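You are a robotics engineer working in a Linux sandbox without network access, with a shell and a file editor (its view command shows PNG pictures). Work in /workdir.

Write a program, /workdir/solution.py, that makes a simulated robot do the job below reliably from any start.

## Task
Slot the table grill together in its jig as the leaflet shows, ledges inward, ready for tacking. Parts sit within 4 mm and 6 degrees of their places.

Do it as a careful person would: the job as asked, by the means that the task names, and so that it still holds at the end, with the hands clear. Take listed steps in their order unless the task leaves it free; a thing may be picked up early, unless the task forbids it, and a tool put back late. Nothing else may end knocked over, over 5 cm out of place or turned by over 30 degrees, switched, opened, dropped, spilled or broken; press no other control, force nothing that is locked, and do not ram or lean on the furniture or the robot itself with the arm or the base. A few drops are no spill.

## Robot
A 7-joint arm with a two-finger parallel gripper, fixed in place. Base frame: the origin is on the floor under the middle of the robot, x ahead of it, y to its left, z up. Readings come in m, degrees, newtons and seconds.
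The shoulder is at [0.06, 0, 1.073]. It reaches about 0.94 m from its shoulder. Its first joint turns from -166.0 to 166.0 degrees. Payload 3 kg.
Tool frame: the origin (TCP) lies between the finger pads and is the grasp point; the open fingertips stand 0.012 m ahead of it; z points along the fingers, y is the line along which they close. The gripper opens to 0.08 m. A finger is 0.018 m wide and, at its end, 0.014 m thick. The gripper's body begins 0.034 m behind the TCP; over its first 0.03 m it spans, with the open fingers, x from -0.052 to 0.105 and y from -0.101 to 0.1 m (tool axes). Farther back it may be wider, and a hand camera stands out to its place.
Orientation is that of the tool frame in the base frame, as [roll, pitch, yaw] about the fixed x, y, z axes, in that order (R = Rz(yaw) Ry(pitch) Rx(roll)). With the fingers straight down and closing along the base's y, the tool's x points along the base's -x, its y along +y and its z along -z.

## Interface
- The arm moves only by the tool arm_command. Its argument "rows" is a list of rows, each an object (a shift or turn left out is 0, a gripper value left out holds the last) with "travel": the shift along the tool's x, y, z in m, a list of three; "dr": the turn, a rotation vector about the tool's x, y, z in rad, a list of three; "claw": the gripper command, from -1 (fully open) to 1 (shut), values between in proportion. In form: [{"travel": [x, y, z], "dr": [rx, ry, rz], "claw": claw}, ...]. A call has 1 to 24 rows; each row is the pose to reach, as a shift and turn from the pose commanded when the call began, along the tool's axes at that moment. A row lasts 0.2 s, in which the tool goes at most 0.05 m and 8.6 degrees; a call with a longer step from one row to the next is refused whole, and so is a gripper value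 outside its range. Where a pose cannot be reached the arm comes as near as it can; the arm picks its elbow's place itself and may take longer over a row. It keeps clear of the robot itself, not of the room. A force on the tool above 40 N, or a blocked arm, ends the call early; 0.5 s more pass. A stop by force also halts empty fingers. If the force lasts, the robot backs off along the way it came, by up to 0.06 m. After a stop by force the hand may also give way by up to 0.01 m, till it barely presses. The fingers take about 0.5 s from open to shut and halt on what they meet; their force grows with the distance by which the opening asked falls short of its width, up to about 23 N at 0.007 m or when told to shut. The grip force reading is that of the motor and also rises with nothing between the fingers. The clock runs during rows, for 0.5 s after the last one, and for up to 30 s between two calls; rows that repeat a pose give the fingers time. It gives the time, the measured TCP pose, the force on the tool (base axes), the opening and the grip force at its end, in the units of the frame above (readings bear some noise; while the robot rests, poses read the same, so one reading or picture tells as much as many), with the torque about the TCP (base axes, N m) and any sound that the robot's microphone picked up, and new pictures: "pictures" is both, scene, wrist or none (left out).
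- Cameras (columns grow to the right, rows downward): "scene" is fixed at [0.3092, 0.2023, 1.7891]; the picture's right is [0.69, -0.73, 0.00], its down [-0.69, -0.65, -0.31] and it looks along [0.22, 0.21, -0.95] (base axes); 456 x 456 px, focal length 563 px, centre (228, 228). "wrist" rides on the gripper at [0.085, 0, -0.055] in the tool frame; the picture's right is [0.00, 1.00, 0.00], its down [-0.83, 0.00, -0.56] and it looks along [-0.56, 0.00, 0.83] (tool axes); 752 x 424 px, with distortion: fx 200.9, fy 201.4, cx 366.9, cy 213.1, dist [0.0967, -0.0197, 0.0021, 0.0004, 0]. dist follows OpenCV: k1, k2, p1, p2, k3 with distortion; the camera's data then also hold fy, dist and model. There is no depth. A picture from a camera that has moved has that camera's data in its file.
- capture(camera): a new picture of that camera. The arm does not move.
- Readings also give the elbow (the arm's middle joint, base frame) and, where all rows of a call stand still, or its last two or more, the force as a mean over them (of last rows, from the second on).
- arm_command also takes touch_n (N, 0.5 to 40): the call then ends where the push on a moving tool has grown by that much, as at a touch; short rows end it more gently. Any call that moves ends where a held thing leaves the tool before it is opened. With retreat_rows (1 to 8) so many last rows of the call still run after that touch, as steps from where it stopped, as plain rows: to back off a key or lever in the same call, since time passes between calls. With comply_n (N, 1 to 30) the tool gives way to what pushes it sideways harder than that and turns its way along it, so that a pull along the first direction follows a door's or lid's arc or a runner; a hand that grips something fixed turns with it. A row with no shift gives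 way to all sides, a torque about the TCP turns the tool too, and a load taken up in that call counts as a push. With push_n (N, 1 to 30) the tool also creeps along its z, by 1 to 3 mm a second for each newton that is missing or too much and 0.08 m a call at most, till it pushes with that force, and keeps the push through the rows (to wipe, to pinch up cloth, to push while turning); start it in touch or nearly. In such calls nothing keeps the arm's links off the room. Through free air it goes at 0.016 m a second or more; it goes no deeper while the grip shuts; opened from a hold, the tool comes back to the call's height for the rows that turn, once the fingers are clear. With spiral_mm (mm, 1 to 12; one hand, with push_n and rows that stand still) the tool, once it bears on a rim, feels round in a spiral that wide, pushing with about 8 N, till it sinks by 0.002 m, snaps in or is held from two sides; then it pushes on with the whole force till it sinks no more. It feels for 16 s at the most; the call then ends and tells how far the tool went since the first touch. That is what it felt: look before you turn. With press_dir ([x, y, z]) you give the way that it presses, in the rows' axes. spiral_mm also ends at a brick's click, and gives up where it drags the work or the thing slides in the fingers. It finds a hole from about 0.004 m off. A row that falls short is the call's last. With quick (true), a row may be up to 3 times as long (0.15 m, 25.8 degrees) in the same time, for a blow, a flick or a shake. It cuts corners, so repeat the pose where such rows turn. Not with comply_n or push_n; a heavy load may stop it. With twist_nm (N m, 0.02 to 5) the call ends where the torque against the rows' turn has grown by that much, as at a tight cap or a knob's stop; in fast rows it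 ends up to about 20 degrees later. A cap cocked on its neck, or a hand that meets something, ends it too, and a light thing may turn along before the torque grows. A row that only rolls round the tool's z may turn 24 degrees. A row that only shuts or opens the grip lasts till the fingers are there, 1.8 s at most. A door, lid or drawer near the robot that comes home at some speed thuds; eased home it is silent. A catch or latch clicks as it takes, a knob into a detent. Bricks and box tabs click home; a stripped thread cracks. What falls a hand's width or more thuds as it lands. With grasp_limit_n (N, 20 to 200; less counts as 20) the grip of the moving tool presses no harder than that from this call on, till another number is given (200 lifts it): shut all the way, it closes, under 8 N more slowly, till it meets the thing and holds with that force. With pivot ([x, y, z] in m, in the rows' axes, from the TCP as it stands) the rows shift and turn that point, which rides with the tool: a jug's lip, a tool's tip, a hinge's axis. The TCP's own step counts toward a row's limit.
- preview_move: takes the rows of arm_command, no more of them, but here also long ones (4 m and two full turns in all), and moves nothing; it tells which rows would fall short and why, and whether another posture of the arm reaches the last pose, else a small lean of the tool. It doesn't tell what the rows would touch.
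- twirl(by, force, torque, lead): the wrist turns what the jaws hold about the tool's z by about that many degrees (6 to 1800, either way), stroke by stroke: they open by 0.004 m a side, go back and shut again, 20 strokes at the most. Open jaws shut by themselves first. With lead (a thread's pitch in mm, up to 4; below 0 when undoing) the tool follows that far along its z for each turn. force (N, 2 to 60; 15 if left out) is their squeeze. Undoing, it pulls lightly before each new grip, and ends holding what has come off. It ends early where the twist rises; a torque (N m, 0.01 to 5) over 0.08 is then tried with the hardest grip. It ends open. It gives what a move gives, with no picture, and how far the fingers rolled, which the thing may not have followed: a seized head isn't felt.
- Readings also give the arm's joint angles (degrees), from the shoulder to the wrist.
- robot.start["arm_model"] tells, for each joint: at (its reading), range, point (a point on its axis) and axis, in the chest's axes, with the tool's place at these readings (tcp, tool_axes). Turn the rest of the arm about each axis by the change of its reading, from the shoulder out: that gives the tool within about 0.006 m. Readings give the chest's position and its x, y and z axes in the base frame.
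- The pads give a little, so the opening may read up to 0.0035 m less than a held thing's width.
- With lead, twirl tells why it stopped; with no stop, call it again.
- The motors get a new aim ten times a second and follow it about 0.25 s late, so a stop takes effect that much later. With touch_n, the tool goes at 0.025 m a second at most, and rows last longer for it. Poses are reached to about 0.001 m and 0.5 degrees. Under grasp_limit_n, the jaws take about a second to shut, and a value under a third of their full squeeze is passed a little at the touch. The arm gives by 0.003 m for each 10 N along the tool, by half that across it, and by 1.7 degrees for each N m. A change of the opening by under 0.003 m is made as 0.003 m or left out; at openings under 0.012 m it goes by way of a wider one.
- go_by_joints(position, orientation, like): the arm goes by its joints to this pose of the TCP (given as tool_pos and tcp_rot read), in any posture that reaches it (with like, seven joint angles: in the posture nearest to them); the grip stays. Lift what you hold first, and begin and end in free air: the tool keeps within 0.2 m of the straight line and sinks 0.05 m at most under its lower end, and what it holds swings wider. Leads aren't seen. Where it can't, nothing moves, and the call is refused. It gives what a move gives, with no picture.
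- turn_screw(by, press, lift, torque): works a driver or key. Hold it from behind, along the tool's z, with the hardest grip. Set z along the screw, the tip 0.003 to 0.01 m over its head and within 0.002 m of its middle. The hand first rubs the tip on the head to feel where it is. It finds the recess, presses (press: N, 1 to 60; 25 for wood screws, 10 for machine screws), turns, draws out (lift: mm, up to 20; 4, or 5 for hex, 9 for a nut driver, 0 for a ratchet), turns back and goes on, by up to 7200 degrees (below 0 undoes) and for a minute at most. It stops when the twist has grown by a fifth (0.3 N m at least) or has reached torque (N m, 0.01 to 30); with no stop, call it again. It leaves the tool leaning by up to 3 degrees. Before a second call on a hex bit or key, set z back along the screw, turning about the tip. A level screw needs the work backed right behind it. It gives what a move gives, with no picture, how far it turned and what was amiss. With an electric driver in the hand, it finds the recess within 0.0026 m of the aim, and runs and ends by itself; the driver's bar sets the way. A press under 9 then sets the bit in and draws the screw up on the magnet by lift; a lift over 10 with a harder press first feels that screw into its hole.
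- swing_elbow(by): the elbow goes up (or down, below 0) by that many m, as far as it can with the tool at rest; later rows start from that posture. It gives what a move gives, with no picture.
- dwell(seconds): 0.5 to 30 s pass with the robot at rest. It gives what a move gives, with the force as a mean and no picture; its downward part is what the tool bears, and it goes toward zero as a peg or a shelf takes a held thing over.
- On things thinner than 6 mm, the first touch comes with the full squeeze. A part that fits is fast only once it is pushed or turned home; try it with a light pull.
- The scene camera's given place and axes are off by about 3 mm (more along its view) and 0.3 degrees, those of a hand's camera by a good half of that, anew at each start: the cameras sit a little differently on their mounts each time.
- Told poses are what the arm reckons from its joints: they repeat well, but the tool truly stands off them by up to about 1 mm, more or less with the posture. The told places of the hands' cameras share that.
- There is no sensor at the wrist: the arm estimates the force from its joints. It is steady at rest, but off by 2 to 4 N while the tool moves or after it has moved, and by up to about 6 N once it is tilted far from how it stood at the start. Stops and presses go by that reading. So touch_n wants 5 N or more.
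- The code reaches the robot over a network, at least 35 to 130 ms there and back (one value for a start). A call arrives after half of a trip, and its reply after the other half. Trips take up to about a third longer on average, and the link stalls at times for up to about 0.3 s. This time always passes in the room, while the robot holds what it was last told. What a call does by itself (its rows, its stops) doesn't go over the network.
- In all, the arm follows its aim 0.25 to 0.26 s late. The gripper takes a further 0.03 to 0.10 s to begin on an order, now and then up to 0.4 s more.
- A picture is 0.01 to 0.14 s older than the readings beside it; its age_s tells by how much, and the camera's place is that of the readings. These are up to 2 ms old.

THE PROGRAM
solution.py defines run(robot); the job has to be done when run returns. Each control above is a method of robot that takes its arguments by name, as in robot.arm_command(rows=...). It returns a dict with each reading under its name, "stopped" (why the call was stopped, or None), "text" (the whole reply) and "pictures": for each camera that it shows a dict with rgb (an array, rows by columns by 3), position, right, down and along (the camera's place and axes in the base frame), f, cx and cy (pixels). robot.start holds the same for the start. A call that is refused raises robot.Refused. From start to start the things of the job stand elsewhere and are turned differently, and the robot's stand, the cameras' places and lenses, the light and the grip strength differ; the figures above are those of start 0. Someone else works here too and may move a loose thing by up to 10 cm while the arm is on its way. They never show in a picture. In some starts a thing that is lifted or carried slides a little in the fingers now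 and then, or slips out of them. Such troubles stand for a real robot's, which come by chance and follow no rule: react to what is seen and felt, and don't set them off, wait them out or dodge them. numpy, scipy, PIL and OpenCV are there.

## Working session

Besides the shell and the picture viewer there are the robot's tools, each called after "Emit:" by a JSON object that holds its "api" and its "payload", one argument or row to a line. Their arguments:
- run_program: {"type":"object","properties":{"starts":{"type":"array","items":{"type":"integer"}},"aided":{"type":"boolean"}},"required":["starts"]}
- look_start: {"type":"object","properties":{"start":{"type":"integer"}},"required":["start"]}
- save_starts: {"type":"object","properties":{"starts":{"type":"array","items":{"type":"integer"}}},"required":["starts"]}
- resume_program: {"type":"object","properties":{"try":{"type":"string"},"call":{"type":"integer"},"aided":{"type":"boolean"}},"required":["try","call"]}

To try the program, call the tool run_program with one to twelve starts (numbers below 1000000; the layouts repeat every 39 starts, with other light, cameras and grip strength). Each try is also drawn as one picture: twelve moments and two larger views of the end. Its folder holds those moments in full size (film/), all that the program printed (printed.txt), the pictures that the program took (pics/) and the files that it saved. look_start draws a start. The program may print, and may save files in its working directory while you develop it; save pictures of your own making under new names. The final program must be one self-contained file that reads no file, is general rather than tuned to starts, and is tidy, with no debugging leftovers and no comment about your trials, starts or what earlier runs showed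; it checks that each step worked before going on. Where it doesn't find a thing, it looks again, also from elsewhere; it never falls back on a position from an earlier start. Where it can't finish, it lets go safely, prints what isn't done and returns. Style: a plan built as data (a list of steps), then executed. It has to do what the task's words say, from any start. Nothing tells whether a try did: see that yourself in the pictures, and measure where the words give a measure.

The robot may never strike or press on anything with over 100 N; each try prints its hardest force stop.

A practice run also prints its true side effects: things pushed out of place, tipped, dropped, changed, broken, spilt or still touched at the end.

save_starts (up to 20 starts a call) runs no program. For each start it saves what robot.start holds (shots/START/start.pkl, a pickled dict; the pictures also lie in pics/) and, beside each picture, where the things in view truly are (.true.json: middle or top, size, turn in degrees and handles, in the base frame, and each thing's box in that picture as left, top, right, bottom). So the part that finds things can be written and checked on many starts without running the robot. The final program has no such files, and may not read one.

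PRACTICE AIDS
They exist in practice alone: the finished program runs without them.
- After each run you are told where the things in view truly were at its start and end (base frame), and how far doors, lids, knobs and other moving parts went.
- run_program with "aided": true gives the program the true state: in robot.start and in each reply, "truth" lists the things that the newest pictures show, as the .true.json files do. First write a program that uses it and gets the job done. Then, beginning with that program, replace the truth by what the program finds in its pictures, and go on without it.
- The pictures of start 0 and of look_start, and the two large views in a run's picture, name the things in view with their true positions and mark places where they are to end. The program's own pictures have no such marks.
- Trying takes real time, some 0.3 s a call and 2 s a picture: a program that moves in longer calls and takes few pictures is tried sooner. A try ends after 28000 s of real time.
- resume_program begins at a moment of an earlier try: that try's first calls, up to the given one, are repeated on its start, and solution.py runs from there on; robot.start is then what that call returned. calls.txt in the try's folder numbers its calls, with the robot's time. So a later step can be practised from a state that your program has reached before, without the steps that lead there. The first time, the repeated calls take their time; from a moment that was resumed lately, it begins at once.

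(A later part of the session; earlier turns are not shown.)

View /workdir/v/m0.png

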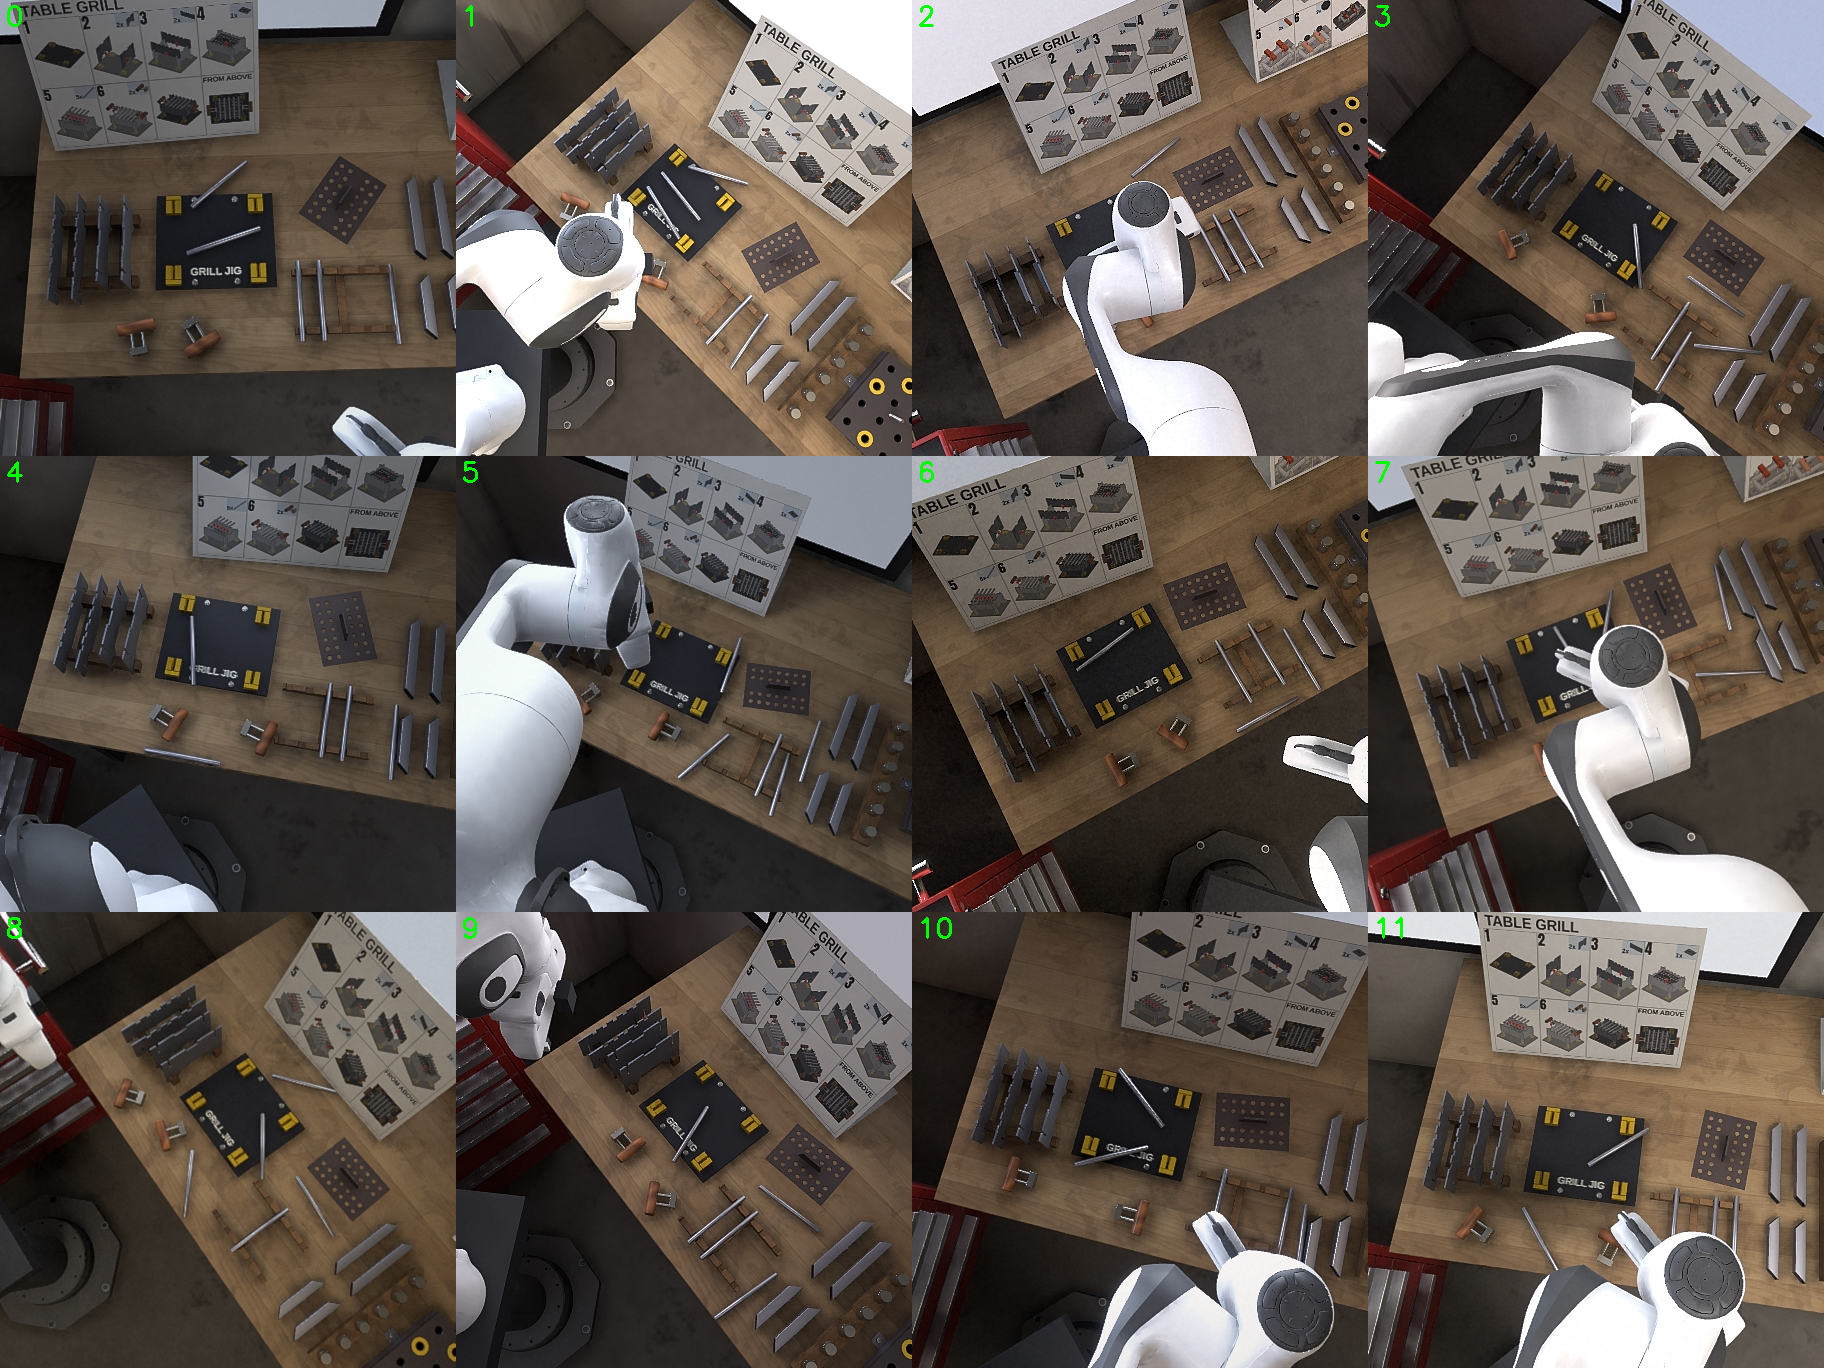

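View /workdir/v/m1.png

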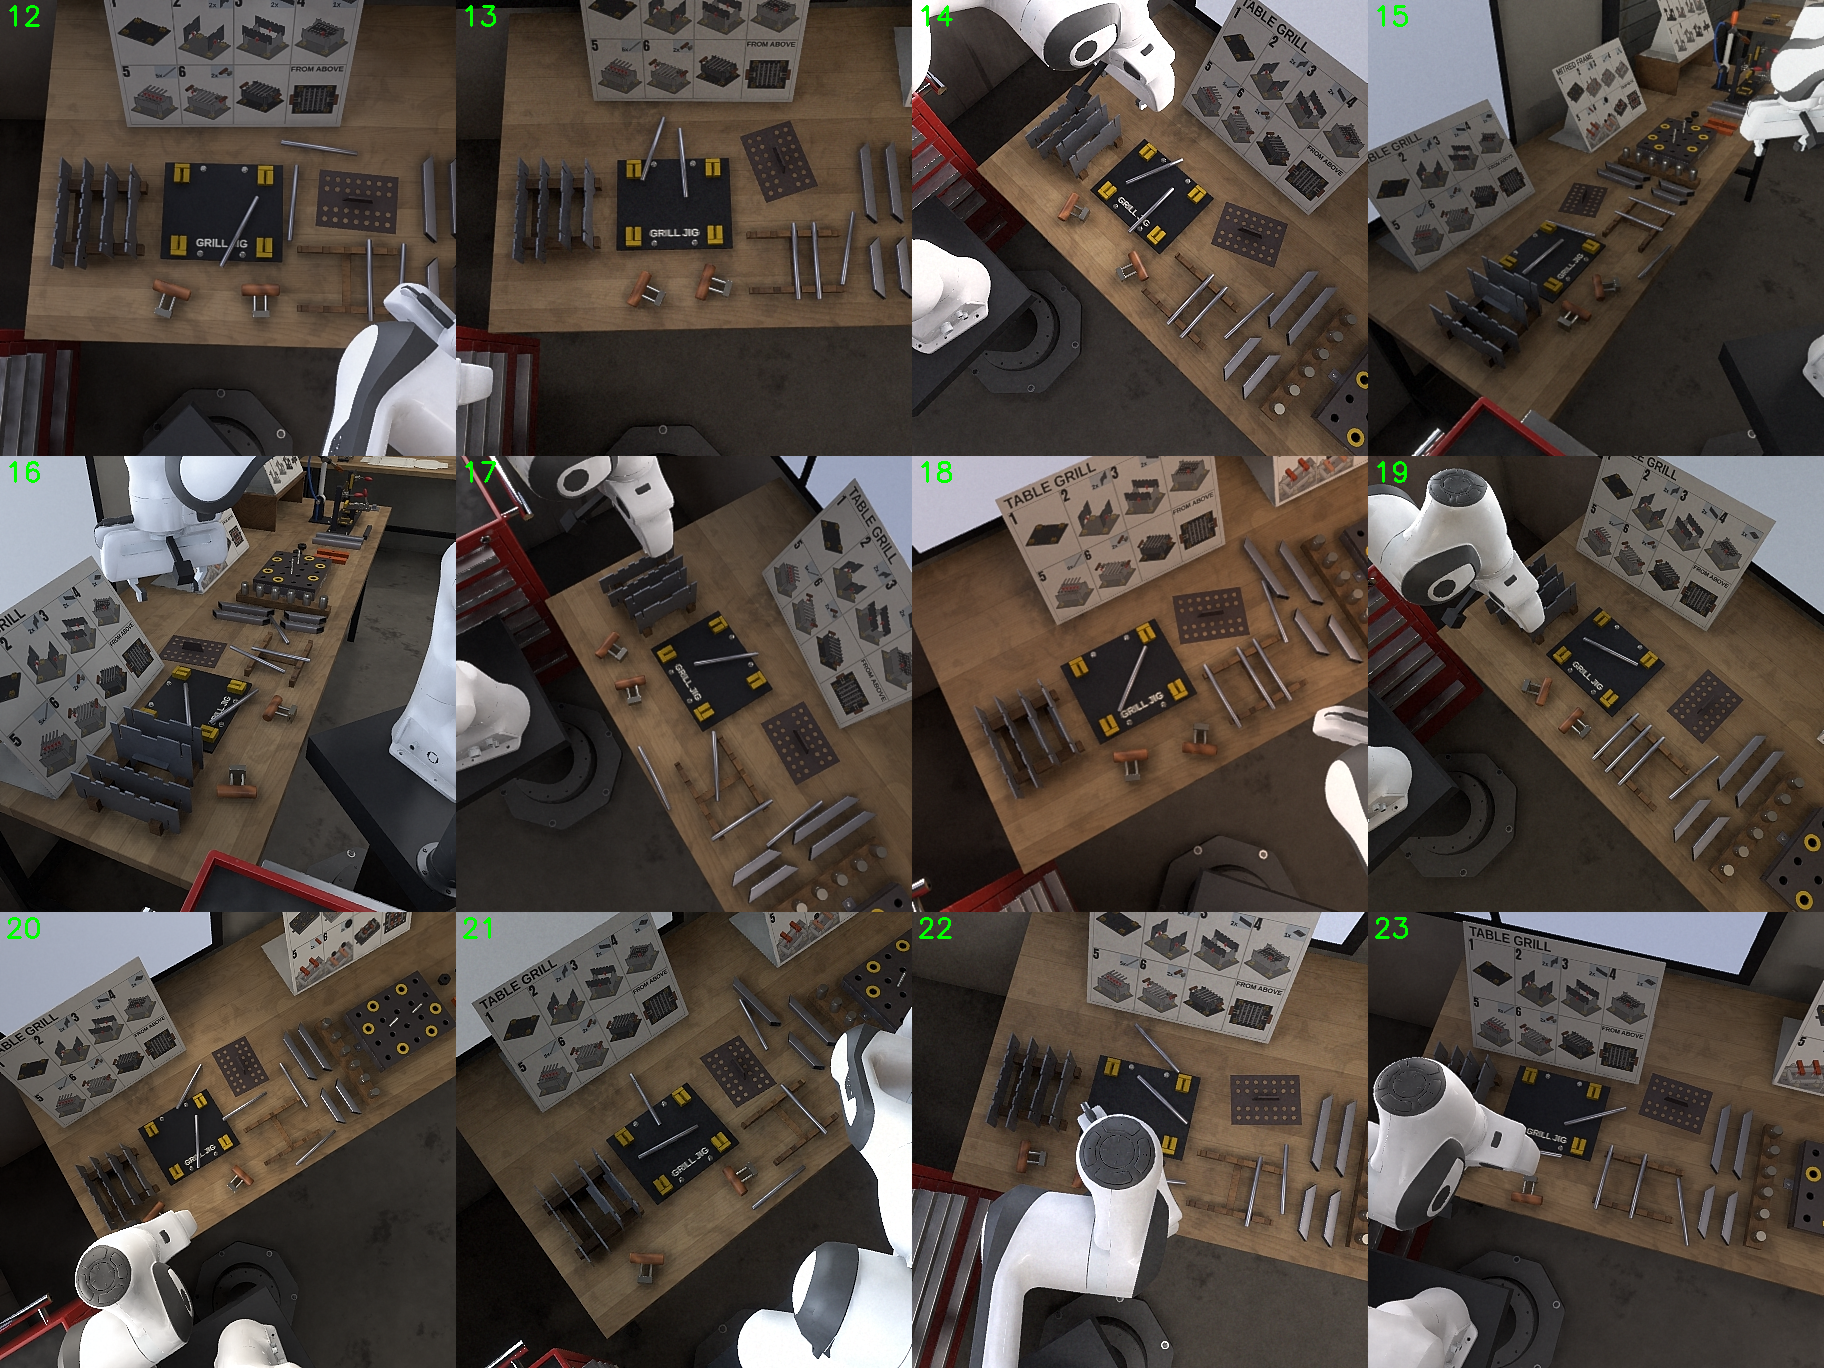

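View /workdir/v/m2.png

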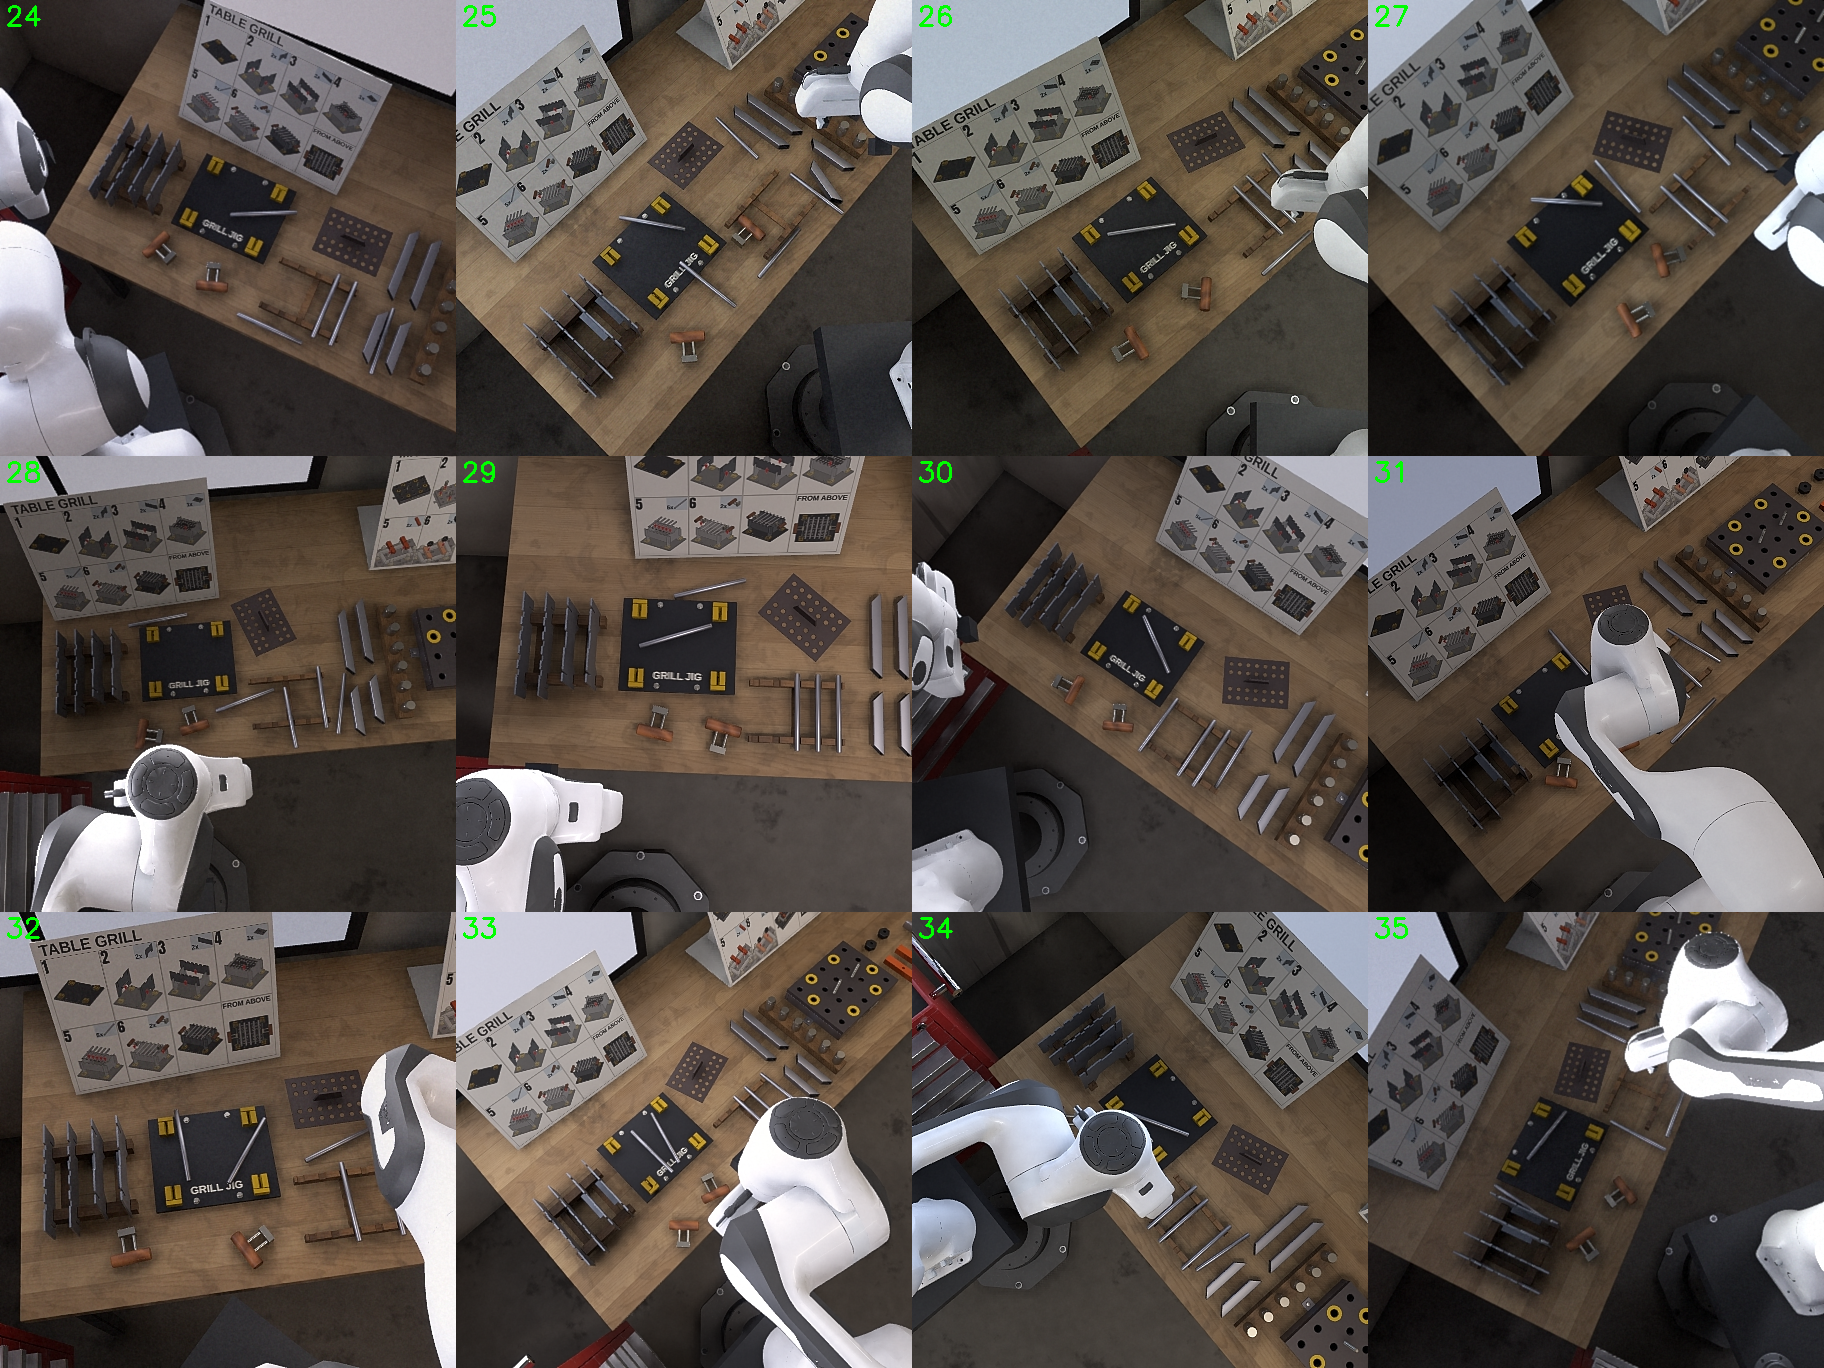

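```bash
cd /workdir; python3 -c "
import json,numpy as np
for s in range(39):
    T={}
    for c in ('scene','wrist'):
        for t in json.load(open(f'shots/{s}/pics/000_{c}.true.json'))['things']:
            T[(t['name'],tuple(t['centre']))]=t
    names={}
    for (n,c),t in T.items(): names.setdefault(n,[]).append(t)
    print(s, {n:len(v) for n,v in names.items()} if s<3 else '', [ (t['yaw'],t['centre']) for t in names.get('end plate',[])], set(tuple(t['size']) for t in T.values() if t['name'] in('end plate','side plate','grill rod','grill handle','charcoal plate')) if s<3 else '', [(t['centre'][2],t['tilt']) for t in names['grill rod']])
"; python3 -c "import numpy,scipy,cv2,PIL;print(numpy.__version__,scipy.__version__,cv2.__version__,PIL.__version__)"; python3 -c "import matplotlib" ; python3 -c "import mujoco"; which gcc
```

```text
0 {'end plate': 2, 'side plate': 2, 'grill handle': 2, 'charcoal plate': 1, 'grill rod': 5, 'short mitred tube': 1} [(45.0, [0.358, 0.568, 0.798]), (45.0, [0.388, 0.538, 0.798])] {(0.061, 0.07, 0.024), (0.156, 0.015, 0.105), (0.15, 0.01, 0.01), (0.2, 0.003, 0.065), (0.153, 0.113, 0.028)} [(0.76, 0), (0.76, 0), (0.753, 0), (0.751, 140), (0.745, 0)]
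1 {'end plate': 2, 'side plate': 2, 'grill handle': 2, 'charcoal plate': 1, 'grill rod': 5, 'short mitred tube': 1} [(45.0, [0.322, 0.604, 0.798]), (45.0, [0.353, 0.573, 0.798])] {(0.061, 0.07, 0.024), (0.156, 0.015, 0.105), (0.15, 0.01, 0.01), (0.2, 0.003, 0.065), (0.153, 0.113, 0.028)} [(0.753, 0), (0.751, 132), (0.753, 0), (0.76, 0), (0.745, 0)]
2 {'end plate': 2, 'side plate': 2, 'grill handle': 2, 'charcoal plate': 1, 'grill rod': 5} [(0.0, [0.555, 0.099, 0.798]), (0.0, [0.555, 0.056, 0.798])] {(0.061, 0.07, 0.024), (0.156, 0.015, 0.105), (0.15, 0.01, 0.01), (0.2, 0.003, 0.065), (0.153, 0.113, 0.028)} [(0.753, 0), (0.76, 0), (0.76, 0), (0.76, 0), (0.745, 0)]
3  [(0.0, [0.555, 0.099, 0.798]), (0.0, [0.555, 0.056, 0.798])]  [(0.76, 12), (0.753, 0), (0.76, 0), (0.745, 0), (0.745, 0)]
4  [(45.0, [0.287, 0.498, 0.798]), (45.0, [0.318, 0.467, 0.798])]  [(0.745, 0), (0.756, 3), (0.76, 0), (0.76, 0), (0.745, 0)]
5  [(45.0, [0.216, 0.568, 0.798]), (45.0, [0.247, 0.538, 0.798])]  [(0.745, 0), (0.753, 0), (0.745, 0), (0.76, 0), (0.756, 9)]
6  [(45.0, [0.358, 0.639, 0.798]), (45.0, [0.388, 0.609, 0.798])]  [(0.753, 0), (0.76, 0), (0.745, 0), (0.76, 0), (0.745, 0)]
7  [(45.0, [0.322, 0.604, 0.798]), (45.0, [0.353, 0.573, 0.798])]  [(0.745, 0), (0.748, 2), (0.753, 0), (0.753, 0), (0.745, 0)]
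8  [(0.0, [0.705, 0.099, 0.798]), (0.0, [0.705, 0.056, 0.798])]  [(0.745, 0), (0.745, 136), (0.76, 0), (0.745, 0), (0.753, 0)]
9  [(45.0, [0.358, 0.568, 0.798]), (45.0, [0.388, 0.538, 0.798])]  [(0.753, 0), (0.76, 0), (0.76, 0), (0.745, 0), (0.745, 45)]
10  [(45.0, [0.322, 0.604, 0.798]), (45.0, [0.353, 0.573, 0.798])]  [(0.756, 3), (0.76, 0), (0.758, 4), (0.745, 0), (0.745, 0)]
11  [(45.0, [0.287, 0.568, 0.798]), (45.0, [0.318, 0.538, 0.798])]  [(0.745, 0), (0.76, 0), (0.753, 0), (0.76, 0), (0.76, 0)]
12  [(45.0, [0.287, 0.568, 0.798]), (45.0, [0.318, 0.538, 0.798])]  [(0.745, 0), (0.745, 0), (0.753, 0), (0.76, 0), (0.745, 0)]
13  [(0.0, [0.705, 0.149, 0.798]), (0.0, [0.705, 0.106, 0.798])]  [(0.753, 0), (0.751, 24), (0.76, 0), (0.76, 0), (0.745, 0)]
14  [(0.0, [0.505, 0.049, 0.798]), (0.0, [0.505, 0.006, 0.798])]  [(0.753, 0), (0.753, 0), (0.76, 0), (0.76, 0), (0.745, 0)]
15  [(45.0, [0.322, 0.675, 0.798]), (45.0, [0.353, 0.644, 0.798])]  [(0.745, 0), (0.753, 0), (0.76, 0), (0.753, 0), (0.76, 0)]
16  [(45.0, [0.181, 0.533, 0.798]), (45.0, [0.211, 0.503, 0.798])]  [(0.753, 0), (0.753, 0), (0.76, 0), (0.759, 11), (0.745, 22)]
17  [(0.0, [0.505, 0.049, 0.798]), (0.0, [0.505, 0.006, 0.798])]  [(0.745, 0), (0.748, 3), (0.753, 0), (0.745, 0), (0.76, 0)]
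18  [(45.0, [0.322, 0.604, 0.798]), (45.0, [0.353, 0.573, 0.798])]  [(0.76, 0), (0.753, 0), (0.76, 0), (0.76, 0), (0.745, 0)]
19  [(0.0, [0.605, 0.049, 0.798]), (0.0, [0.605, 0.006, 0.798])]  [(0.76, 0), (0.76, 0), (0.76, 0), (0.745, 0), (0.753, 0)]
20  [(0.0, [0.605, 0.049, 0.798]), (0.0, [0.605, 0.006, 0.798])]  [(0.749, 3), (0.75, 7), (0.745, 0), (0.745, 0), (0.753, 0)]
21  [(0.0, [0.555, 0.099, 0.798]), (0.0, [0.555, 0.056, 0.798])]  [(0.751, 5), (0.745, 0), (0.753, 0), (0.76, 0), (0.745, 0)]
22  [(45.0, [0.322, 0.675, 0.798]), (45.0, [0.353, 0.644, 0.798])]  [(0.753, 0), (0.749, 5), (0.745, 0), (0.76, 0), (0.745, 0)]
23  [(0.0, [0.555, 0.099, 0.798]), (0.0, [0.555, 0.056, 0.798])]  [(0.76, 0), (0.745, 0), (0.76, 0), (0.745, 0), (0.753, 0)]
24  [(45.0, [0.252, 0.604, 0.798]), (45.0, [0.282, 0.573, 0.798])]  [(0.745, 0), (0.745, 0), (0.753, 0), (0.76, 0), (0.76, 0)]
25  [(45.0, [0.181, 0.675, 0.798]), (45.0, [0.211, 0.644, 0.798])]  [(0.753, 67), (0.745, 0), (0.745, 0), (0.751, 4), (0.745, 0)]
26  [(45.0, [0.322, 0.604, 0.798]), (45.0, [0.353, 0.573, 0.798])]  [(0.745, 0), (0.753, 0), (0.76, 0), (0.76, 0), (0.745, 0)]
27  [(0.0, [0.605, 0.099, 0.798]), (0.0, [0.605, 0.056, 0.798])]  [(0.753, 0), (0.76, 0), (0.76, 0), (0.745, 180), (0.745, 0)]
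28  [(0.0, [0.655, 0.099, 0.798]), (0.0, [0.655, 0.056, 0.798])]  [(0.745, 0), (0.745, 112), (0.745, 0), (0.759, 23), (0.76, 0)]
29  [(0.0, [0.705, 0.099, 0.798]), (0.0, [0.705, 0.056, 0.798])]  [(0.745, 67), (0.753, 0), (0.76, 0), (0.76, 0), (0.76, 0)]
30  [(45.0, [0.358, 0.568, 0.798]), (45.0, [0.388, 0.538, 0.798])]  [(0.745, 0), (0.753, 0), (0.76, 0), (0.76, 0), (0.756, 9)]
31  [(0.0, [0.555, 0.049, 0.798]), (0.0, [0.555, 0.006, 0.798])]  [(0.753, 0), (0.745, 0), (0.76, 0), (0.76, 0), (0.745, 0)]
32  [(45.0, [0.181, 0.533, 0.798]), (45.0, [0.211, 0.503, 0.798])]  [(0.753, 0), (0.745, 0), (0.76, 0), (0.753, 0), (0.76, 0)]
33  [(0.0, [0.605, 0.099, 0.798]), (0.0, [0.605, 0.056, 0.798])]  [(0.753, 0), (0.753, 0), (0.76, 0), (0.76, 0), (0.745, 0)]
34  [(0.0, [0.605, 0.099, 0.798]), (0.0, [0.605, 0.056, 0.798])]  [(0.753, 0), (0.76, 0), (0.76, 0), (0.745, 0), (0.76, 0)]
35  [(45.0, [0.287, 0.568, 0.798]), (45.0, [0.318, 0.538, 0.798])]  [(0.745, 113), (0.745, 0), (0.745, 0), (0.753, 0), (0.745, 0)]
36  [(45.0, [0.216, 0.498, 0.798]), (45.0, [0.247, 0.467, 0.798])]  [(0.753, 135), (0.745, 135), (0.745, 0), (0.745, 0), (0.745, 0)]
37  [(0.0, [0.605, 0.049, 0.798]), (0.0, [0.605, 0.006, 0.798])]  [(0.745, 90), (0.76, 0), (0.76, 0), (0.753, 0), (0.745, 67)]
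38  [(45.0, [0.393, 0.604, 0.798]), (45.0, [0.424, 0.573, 0.798])]  [(0.745, 0), (0.753, 0), (0.76, 0), (0.745, 0), (0.759, 26)]
2.3.5 1.16.1 4.12.0 12.3.0Traceback (most recent call last):
  File "<string>", line 1, in <module>
    import matplotlib
ModuleNotFoundError: No module named 'matplotlib'
which: no gcc in (/usr/local/sbin:/usr/local/bin:/usr/sbin:/usr/bin:/sbin:/bin)
```

```bash
cd /workdir; mkdir -p dev; cat > dev/lib0.py <<'EOF'
import numpy as np, pickle, cv2
from scipy.spatial.transform import Rotation as Rot

def rot_of(r): return Rot.from_euler('xyz', r['tcp_rot'], degrees=True).as_matrix()
def Rz(a): return Rot.from_euler('z', a, degrees=True).as_matrix()
def Ry(a): return Rot.from_euler('y', a, degrees=True).as_matrix()
def Rx(a): return Rot.from_euler('x', a, degrees=True).as_matrix()
DOWN = np.diag([-1., 1., -1.])
def down(yaw, pitch=0, roll=0): return Rz(yaw) @ DOWN @ Ry(pitch) @ Rx(roll)

class Arm:
    def __init__(s, robot):
        s.robot = robot; s.r = robot.start; s.n = 0
    @property
    def p(s): return np.array(s.r['tool_pos'])
    @property
    def R(s): return rot_of(s.r)
    def move(s, p, R=None, claw=None, step=0.04, astep=8.0, **kw):
        p = np.array(p, float)
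        if R is None: R = s.R
        for _ in range(5):
            p0, R0 = s.p, s.R
            d = R0.T @ (p - p0); w = Rot.from_matrix(R0.T @ R).as_rotvec()
            n = int(max(1, np.ceil(np.linalg.norm(d) / step), np.ceil(np.degrees(np.linalg.norm(w)) / astep)))
            rows = []
            for i in range(1, min(n, 24) + 1):
                row = {'travel': (d * i / n).tolist(), 'dr': (w * i / n).tolist()}
                if claw is not None: row['claw'] = claw
                rows.append(row)
            s.r = s.robot.arm_command(rows=rows, **kw)
            if n <= 24 or s.r['stopped']: break
        print('move err', np.round((s.p - p) * 1000, 1), np.round(np.degrees(Rot.from_matrix(R @ s.R.T).as_rotvec()), 2), s.r['stopped'], s.r['joint angles'], s.r['wrist_force'])
        return s.r
    def snap(s, name, cam='wrist'):
        r = s.robot.capture(camera=cam)
        d = {k: v for k, v in r.items()}
        d['pose'] = (s.p, s.R)
        pickle.dump(d, open(f'{name}.pkl', 'wb'))
        return r
EOF
cat dev/lib0.py > solution.py; cat >> solution.py <<'EOF'

def run(robot):
    a = Arm(robot)
    print(robot.start.keys())
    print(robot.start.get('truth'))
    print([m for m in dir(robot) if not m.startswith('_')])
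    B = Rz(45)
    J = np.array([0.52, 0.425, 0.0])
    def P(u, v, z): return J + B @ np.array([u, v, z])
    def view(name, cam, yaw, pitch):
        R = down(45 + yaw, pitch)
        a.move(cam - R @ np.array([0.085, 0, -0.055]), R)
        r = a.snap(name)
        return r
    r = view('jig_top', P(0, 0, 1.05), 0, 34)
    print(r['text']); print(r.keys())
    view('jig_low', P(-0.1, 0, 0.95), 0, 0)
    view('leaf', P(0.06, 0.1, 1.03), 0, -10)
    view('leaf_l', P(0.12, 0.2, 1.02), 0, -10)
    view('leaf_r', P(0.12, 0.03, 1.02), 0, -10)
    view('plates', P(-0.05, 0.1, 1.0), 90, 0)
    view('plates2', P(-0.12, 0.21, 1.02), 0, 0)
    view('handle', P(-0.2, 0.0, 0.92), 0, 10)
EOF
```

```text
(no output)
```

Emit:
{"api": "run_program", "payload": {
  "starts": [0],
  "aided": true
}}

```text
start 0: the program ran to its end; ended at 21 s after 16 calls; force stops 0; side effects: none; picture: runs/004_start0/film.png
truly, at the start (base frame, m): end plate middle [0.358, 0.568, 0.798], turned 45.0 degrees; side plate middle [0.296, 0.631, 0.778], turned 45.0 degrees; grill handle middle [0.287, 0.408, 0.752], turned 55.0 degrees; end plate middle [0.388, 0.538, 0.798], turned 45.0 degrees; side plate middle [0.326, 0.6, 0.778], turned 45.0 degrees; grill handle middle [0.364, 0.333, 0.752], turned -104.0 degrees; charcoal plate middle [0.758, 0.31, 0.754], turned 8.0 degrees; grill rod middle [0.541, 0.237, 0.76], turned 45.0 degrees; grill rod middle [0.569, 0.209, 0.76], turned 45.0 degrees; grill rod middle [0.528, 0.421, 0.753], turned 153.0 degrees; grill rod middle [0.609, 0.509, 0.751], turned 177.0 degrees; grill rod middle [0.661, 0.105, 0.745], turned -135.0 degrees; short mitred tube middle [0.698, 0.059, 0.75], turned 45.0 degrees
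truly, at the end (base frame, m): end plate middle [0.358, 0.568, 0.798], turned 45.0 degrees; side plate middle [0.296, 0.631, 0.778], turned 45.0 degrees; grill handle middle [0.287, 0.408, 0.752], turned 55.0 degrees; end plate middle [0.388, 0.538, 0.798], turned 45.0 degrees; side plate middle [0.326, 0.6, 0.778], turned 45.0 degrees; grill handle middle [0.364, 0.333, 0.752], turned -104.0 degrees; charcoal plate middle [0.758, 0.31, 0.754], turned 8.0 degrees; grill rod middle [0.541, 0.237, 0.76], turned 45.0 degrees; grill rod middle [0.569, 0.209, 0.76], turned 45.0 degrees; grill rod middle [0.528, 0.421, 0.753], turned 153.0 degrees; grill rod middle [0.609, 0.509, 0.751], turned 177.0 degrees; grill rod middle [0.661, 0.105, 0.745], turned -135.0 degrees; short mitred tube middle [0.698, 0.059, 0.75], turned 45.0 degrees; long mitred tube middle [0.822, 0.182, 0.75], turned 45.0 degrees; short mitred tube middle [0.735, 0.022, 0.75], turned 45.0 degrees
 [0.287, 0.408, 0.752], 'size': [0.061, 0.07, 0.024], 'yaw': 55.0, 'tilt': 0, 'foot_top_z': [0.74, 0.764]}, {'name': 'end plate', 'centre': [0.388, 0.538, 0.798], 'size': [0.156, 0.015, 0.105], 'yaw': 45.0, 'tilt': 0, 'foot_top_z': [0.746, 0.851]}, {'name': 'side plate', 'centre': [0.326, 0.6, 0.778], 'size': [0.2, 0.003, 0.065], 'yaw': 45.0, 'tilt': 0, 'foot_top_z': [0.746, 0.811]}, {'name': 'grill handle', 'centre': [0.364, 0.333, 0.752], 'size': [0.061, 0.07, 0.024], 'yaw': -104.0, 'tilt': 0, 'foot_top_z': [0.74, 0.764]}, {'name': 'charcoal plate', 'centre': [0.758, 0.31, 0.754], 'size': [0.153, 0.113, 0.028], 'yaw': 8.0, 'tilt': 0, 'foot_top_z': [0.74, 0.768]}, {'name': 'grill rod', 'centre': [0.541, 0.237, 0.76], 'size': [0.15, 0.01, 0.01], 'yaw': 45.0, 'tilt': 0, 'foot_top_z': [0.755, 0.765]}, {'name':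 'grill rod', 'centre': [0.569, 0.209, 0.76], 'size': [0.15, 0.01, 0.01], 'yaw': 45.0, 'tilt': 0, 'foot_top_z': [0.755, 0.765]}, {'name': 'grill rod', 'centre': [0.528, 0.421, 0.753], 'size': [0.15, 0.01, 0.01], 'yaw': 153.0, 'tilt': 0, 'foot_top_z': [0.748, 0.758]}, {'name': 'grill rod', 'centre': [0.609, 0.509, 0.751], 'size': [0.15, 0.01, 0.01], 'yaw': 177.0, 'tilt': 140, 'foot_top_z': [0.738, 0.763]}, {'name': 'grill rod', 'centre': [0.661, 0.105, 0.745], 'size': [0.15, 0.01, 0.01], 'yaw': -135.0, 'tilt': 0, 'foot_top_z': [0.74, 0.75]}, {'name': 'short mitred tube', 'centre': [0.698, 0.059, 0.75], 'size': [0.124, 0.02, 0.02], 'yaw': 45.0, 'tilt': 0, 'foot_top_z': [0.74, 0.76]}]
['Refused', 'start']
move err [-0.2  0.8 -0.6] [0.06 0.06 0.04] None [37.7, 62.3, 15.1, 36.6, -12.5, 116.2, 1.9] [0.6, -1.4, -1.4]
taken
dict_keys(['stopped', 'text', 'taken', 'truth', 'pictures'])
move err [ 0.1 -0.4  0.9] [-0.07 -0.07 -0.1 ] None [24.3, 25.0, 19.2, 113.5, -11.5, 43.3, 5.1] [0.7, -0.7, 0.1]
move err [ 0.1 -1.   0.4] [ 0.42 -0.    0.15] None [38.7, 43.9, 18.0, 69.4, -16.0, 59.2, 13.2] [-1.0, -1.0, -0.1]
move err [  6.7 -29.8   2.5] [-0.49  0.36  0.18] None [54.4, 65.3, 4.0, 31.0, -5.8, 73.4, 12.2] [0.1, -0.3, -1.3]
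move err [-11.1   6.4  -0.9] [-0.14  0.   -0.02] None [45.2, 68.2, 3.8, 25.9, -3.9, 75.8, 2.0] [-0.3, 0.4, -0.3]
move err [ 0.4 -0.6 -0.4] [ 0.07  0.07 -0.2 ] None [43.6, 17.8, 17.7, 115.6, -7.3, 47.7, -69.7] [-0.4, -1.0, 0.8]
move err [-0.1 -0.1 -0.1] [-0.14  0.    0.2 ] None [55.0, 18.7, 7.9, 110.0, -3.2, 51.4, 19.6] [-1.1, -1.2, -1.8]
move err [ 0.5 -0.3  0.5] [-0.28 -0.14  0.05] None [42.7, 17.4, -0.6, 130.0, 0.0, 42.5, -2.8] [-0.1, -1.5, 0.4]
```

```bash
cd /workdir; ls -R runs/004_start0; cat runs/004_start0/calls.txt | head -20; python3 -c "
import pickle,cv2
for n in ['jig_top','jig_low','leaf','leaf_l','leaf_r','plates','plates2','handle']:
    d=pickle.load(open(f'runs/004_start0/{n}.pkl','rb'))
    im=d['pictures']['wrist']['rgb'][:,:,::-1]
    cv2.imwrite(f'v/{n}.png',cv2.resize(im,None,fx=2,fy=2,interpolation=cv2.INTER_CUBIC))
"
```

```text
runs/004_start0:
calls.txt
film
film.png
handle.pkl
jig_low.pkl
jig_top.pkl
leaf.pkl
leaf_l.pkl
leaf_r.pkl
pics
plates.pkl
plates2.pkl
printed.txt
solution.py

runs/004_start0/film:
00_0s.png
01_0s.png
02_5s.png
03_5s.png
04_5s.png
05_11s.png
06_11s.png
07_19s.png
08_19s.png
09_19s.png
10_21s.png
11_21s.png

runs/004_start0/pics:
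000_scene.json
000_scene.png
000_wrist.json
000_wrist.png
002_wrist.json
002_wrist.png
005_wrist.json
005_wrist.png
007_wrist.json
007_wrist.png
009_wrist.json
009_wrist.png
012_wrist.json
012_wrist.png
014_wrist.json
014_wrist.png
017_wrist.json
017_wrist.png
019_wrist.json
019_wrist.png
1 3.4 s arm_command
2 3.6 s capture
3 5.3 s arm_command
4 5.5 s capture
5 7.3 s arm_command
6 7.4 s capture
7 9.1 s arm_command
8 9.2 s capture
9 11.4 s arm_command
10 11.5 s capture
11 15.5 s arm_command
12 15.6 s capture
13 18.8 s arm_command
14 18.9 s capture
15 21.0 s arm_command
16 21.1 s capture
```

View /workdir/runs/004_start0/film.png

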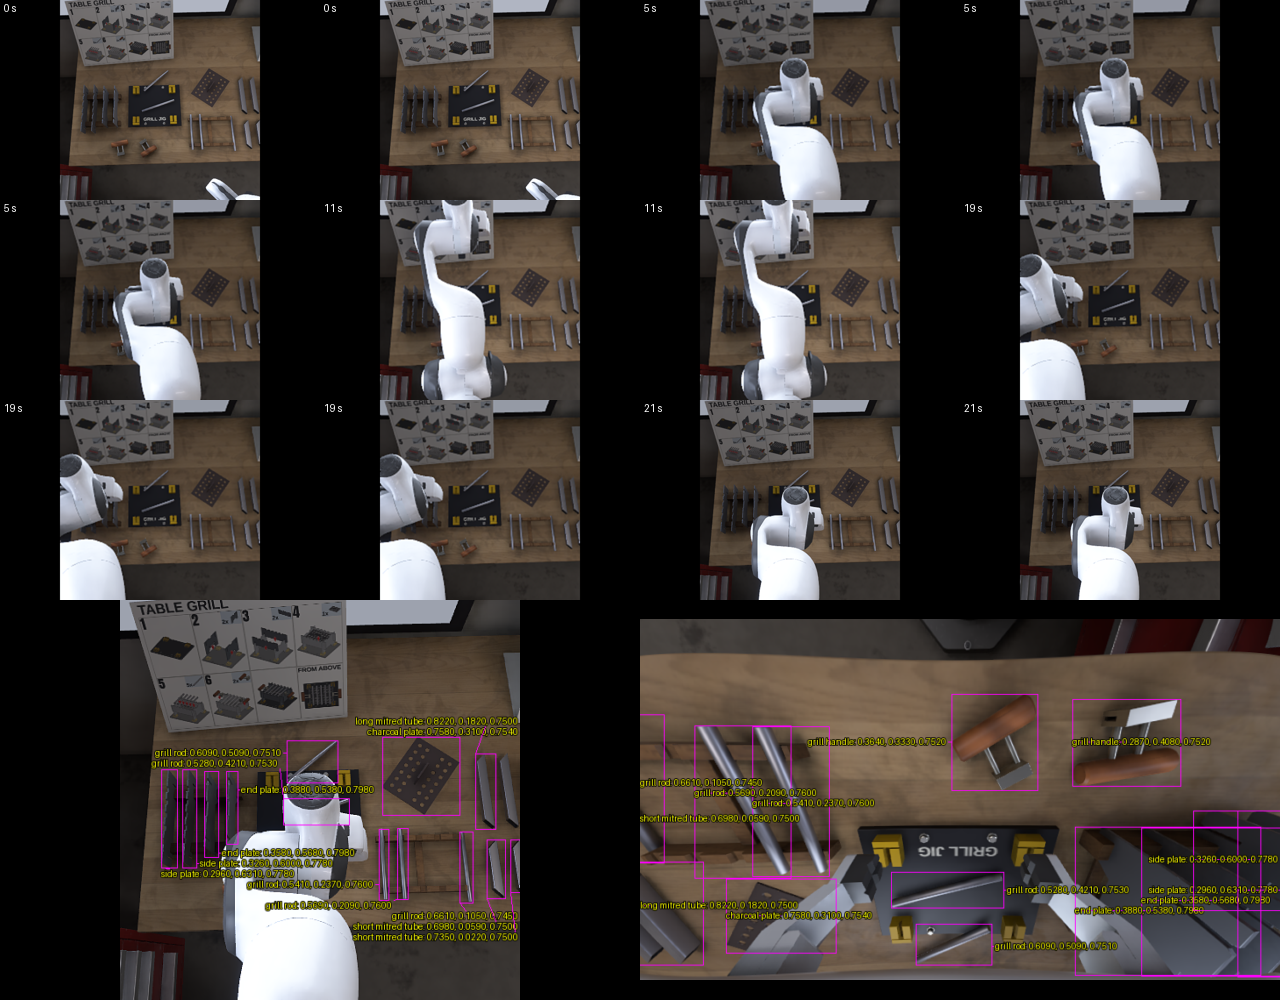

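View /workdir/v/leaf_l.png

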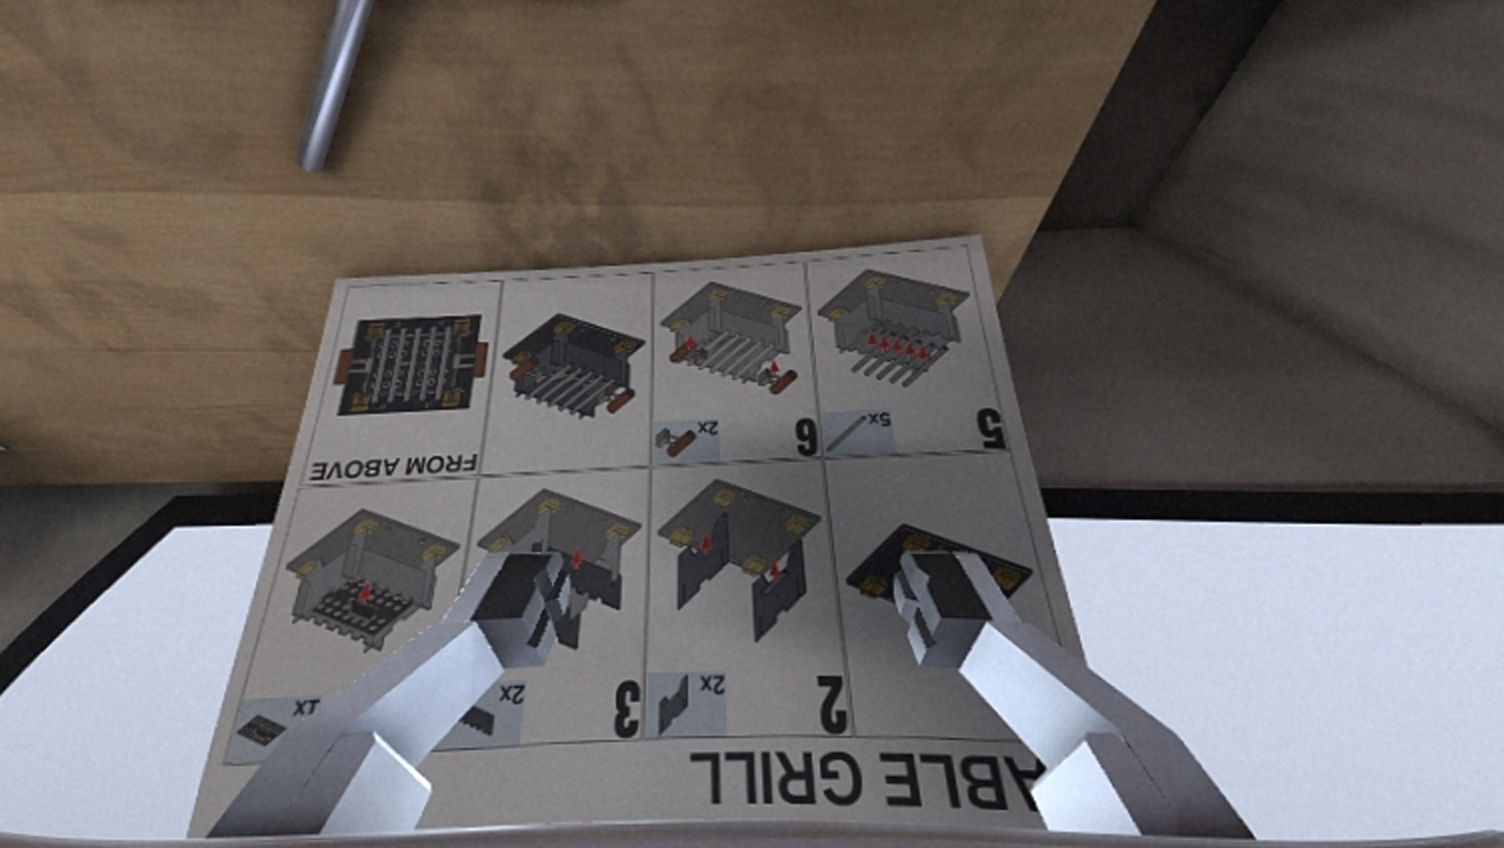

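```bash
cd /workdir; python3 -c "
import pickle,cv2
def L(n):
    d=pickle.load(open(f'runs/004_start0/{n}.pkl','rb'))
    return d['pictures']['wrist']['rgb'][:,:,::-1]
im=L('leaf_l')[110:390,100:540][::-1,::-1]
cv2.imwrite('v/a.png',cv2.convertScaleAbs(cv2.resize(im,None,fx=4,fy=4,interpolation=cv2.INTER_CUBIC),alpha=1.6))
im=L('leaf_r')[::-1,::-1]
cv2.imwrite('v/b.png',cv2.convertScaleAbs(cv2.resize(im,None,fx=2.4,fy=2.4,interpolation=cv2.INTER_CUBIC),alpha=1.6))
"
```

```text
(no output)
```

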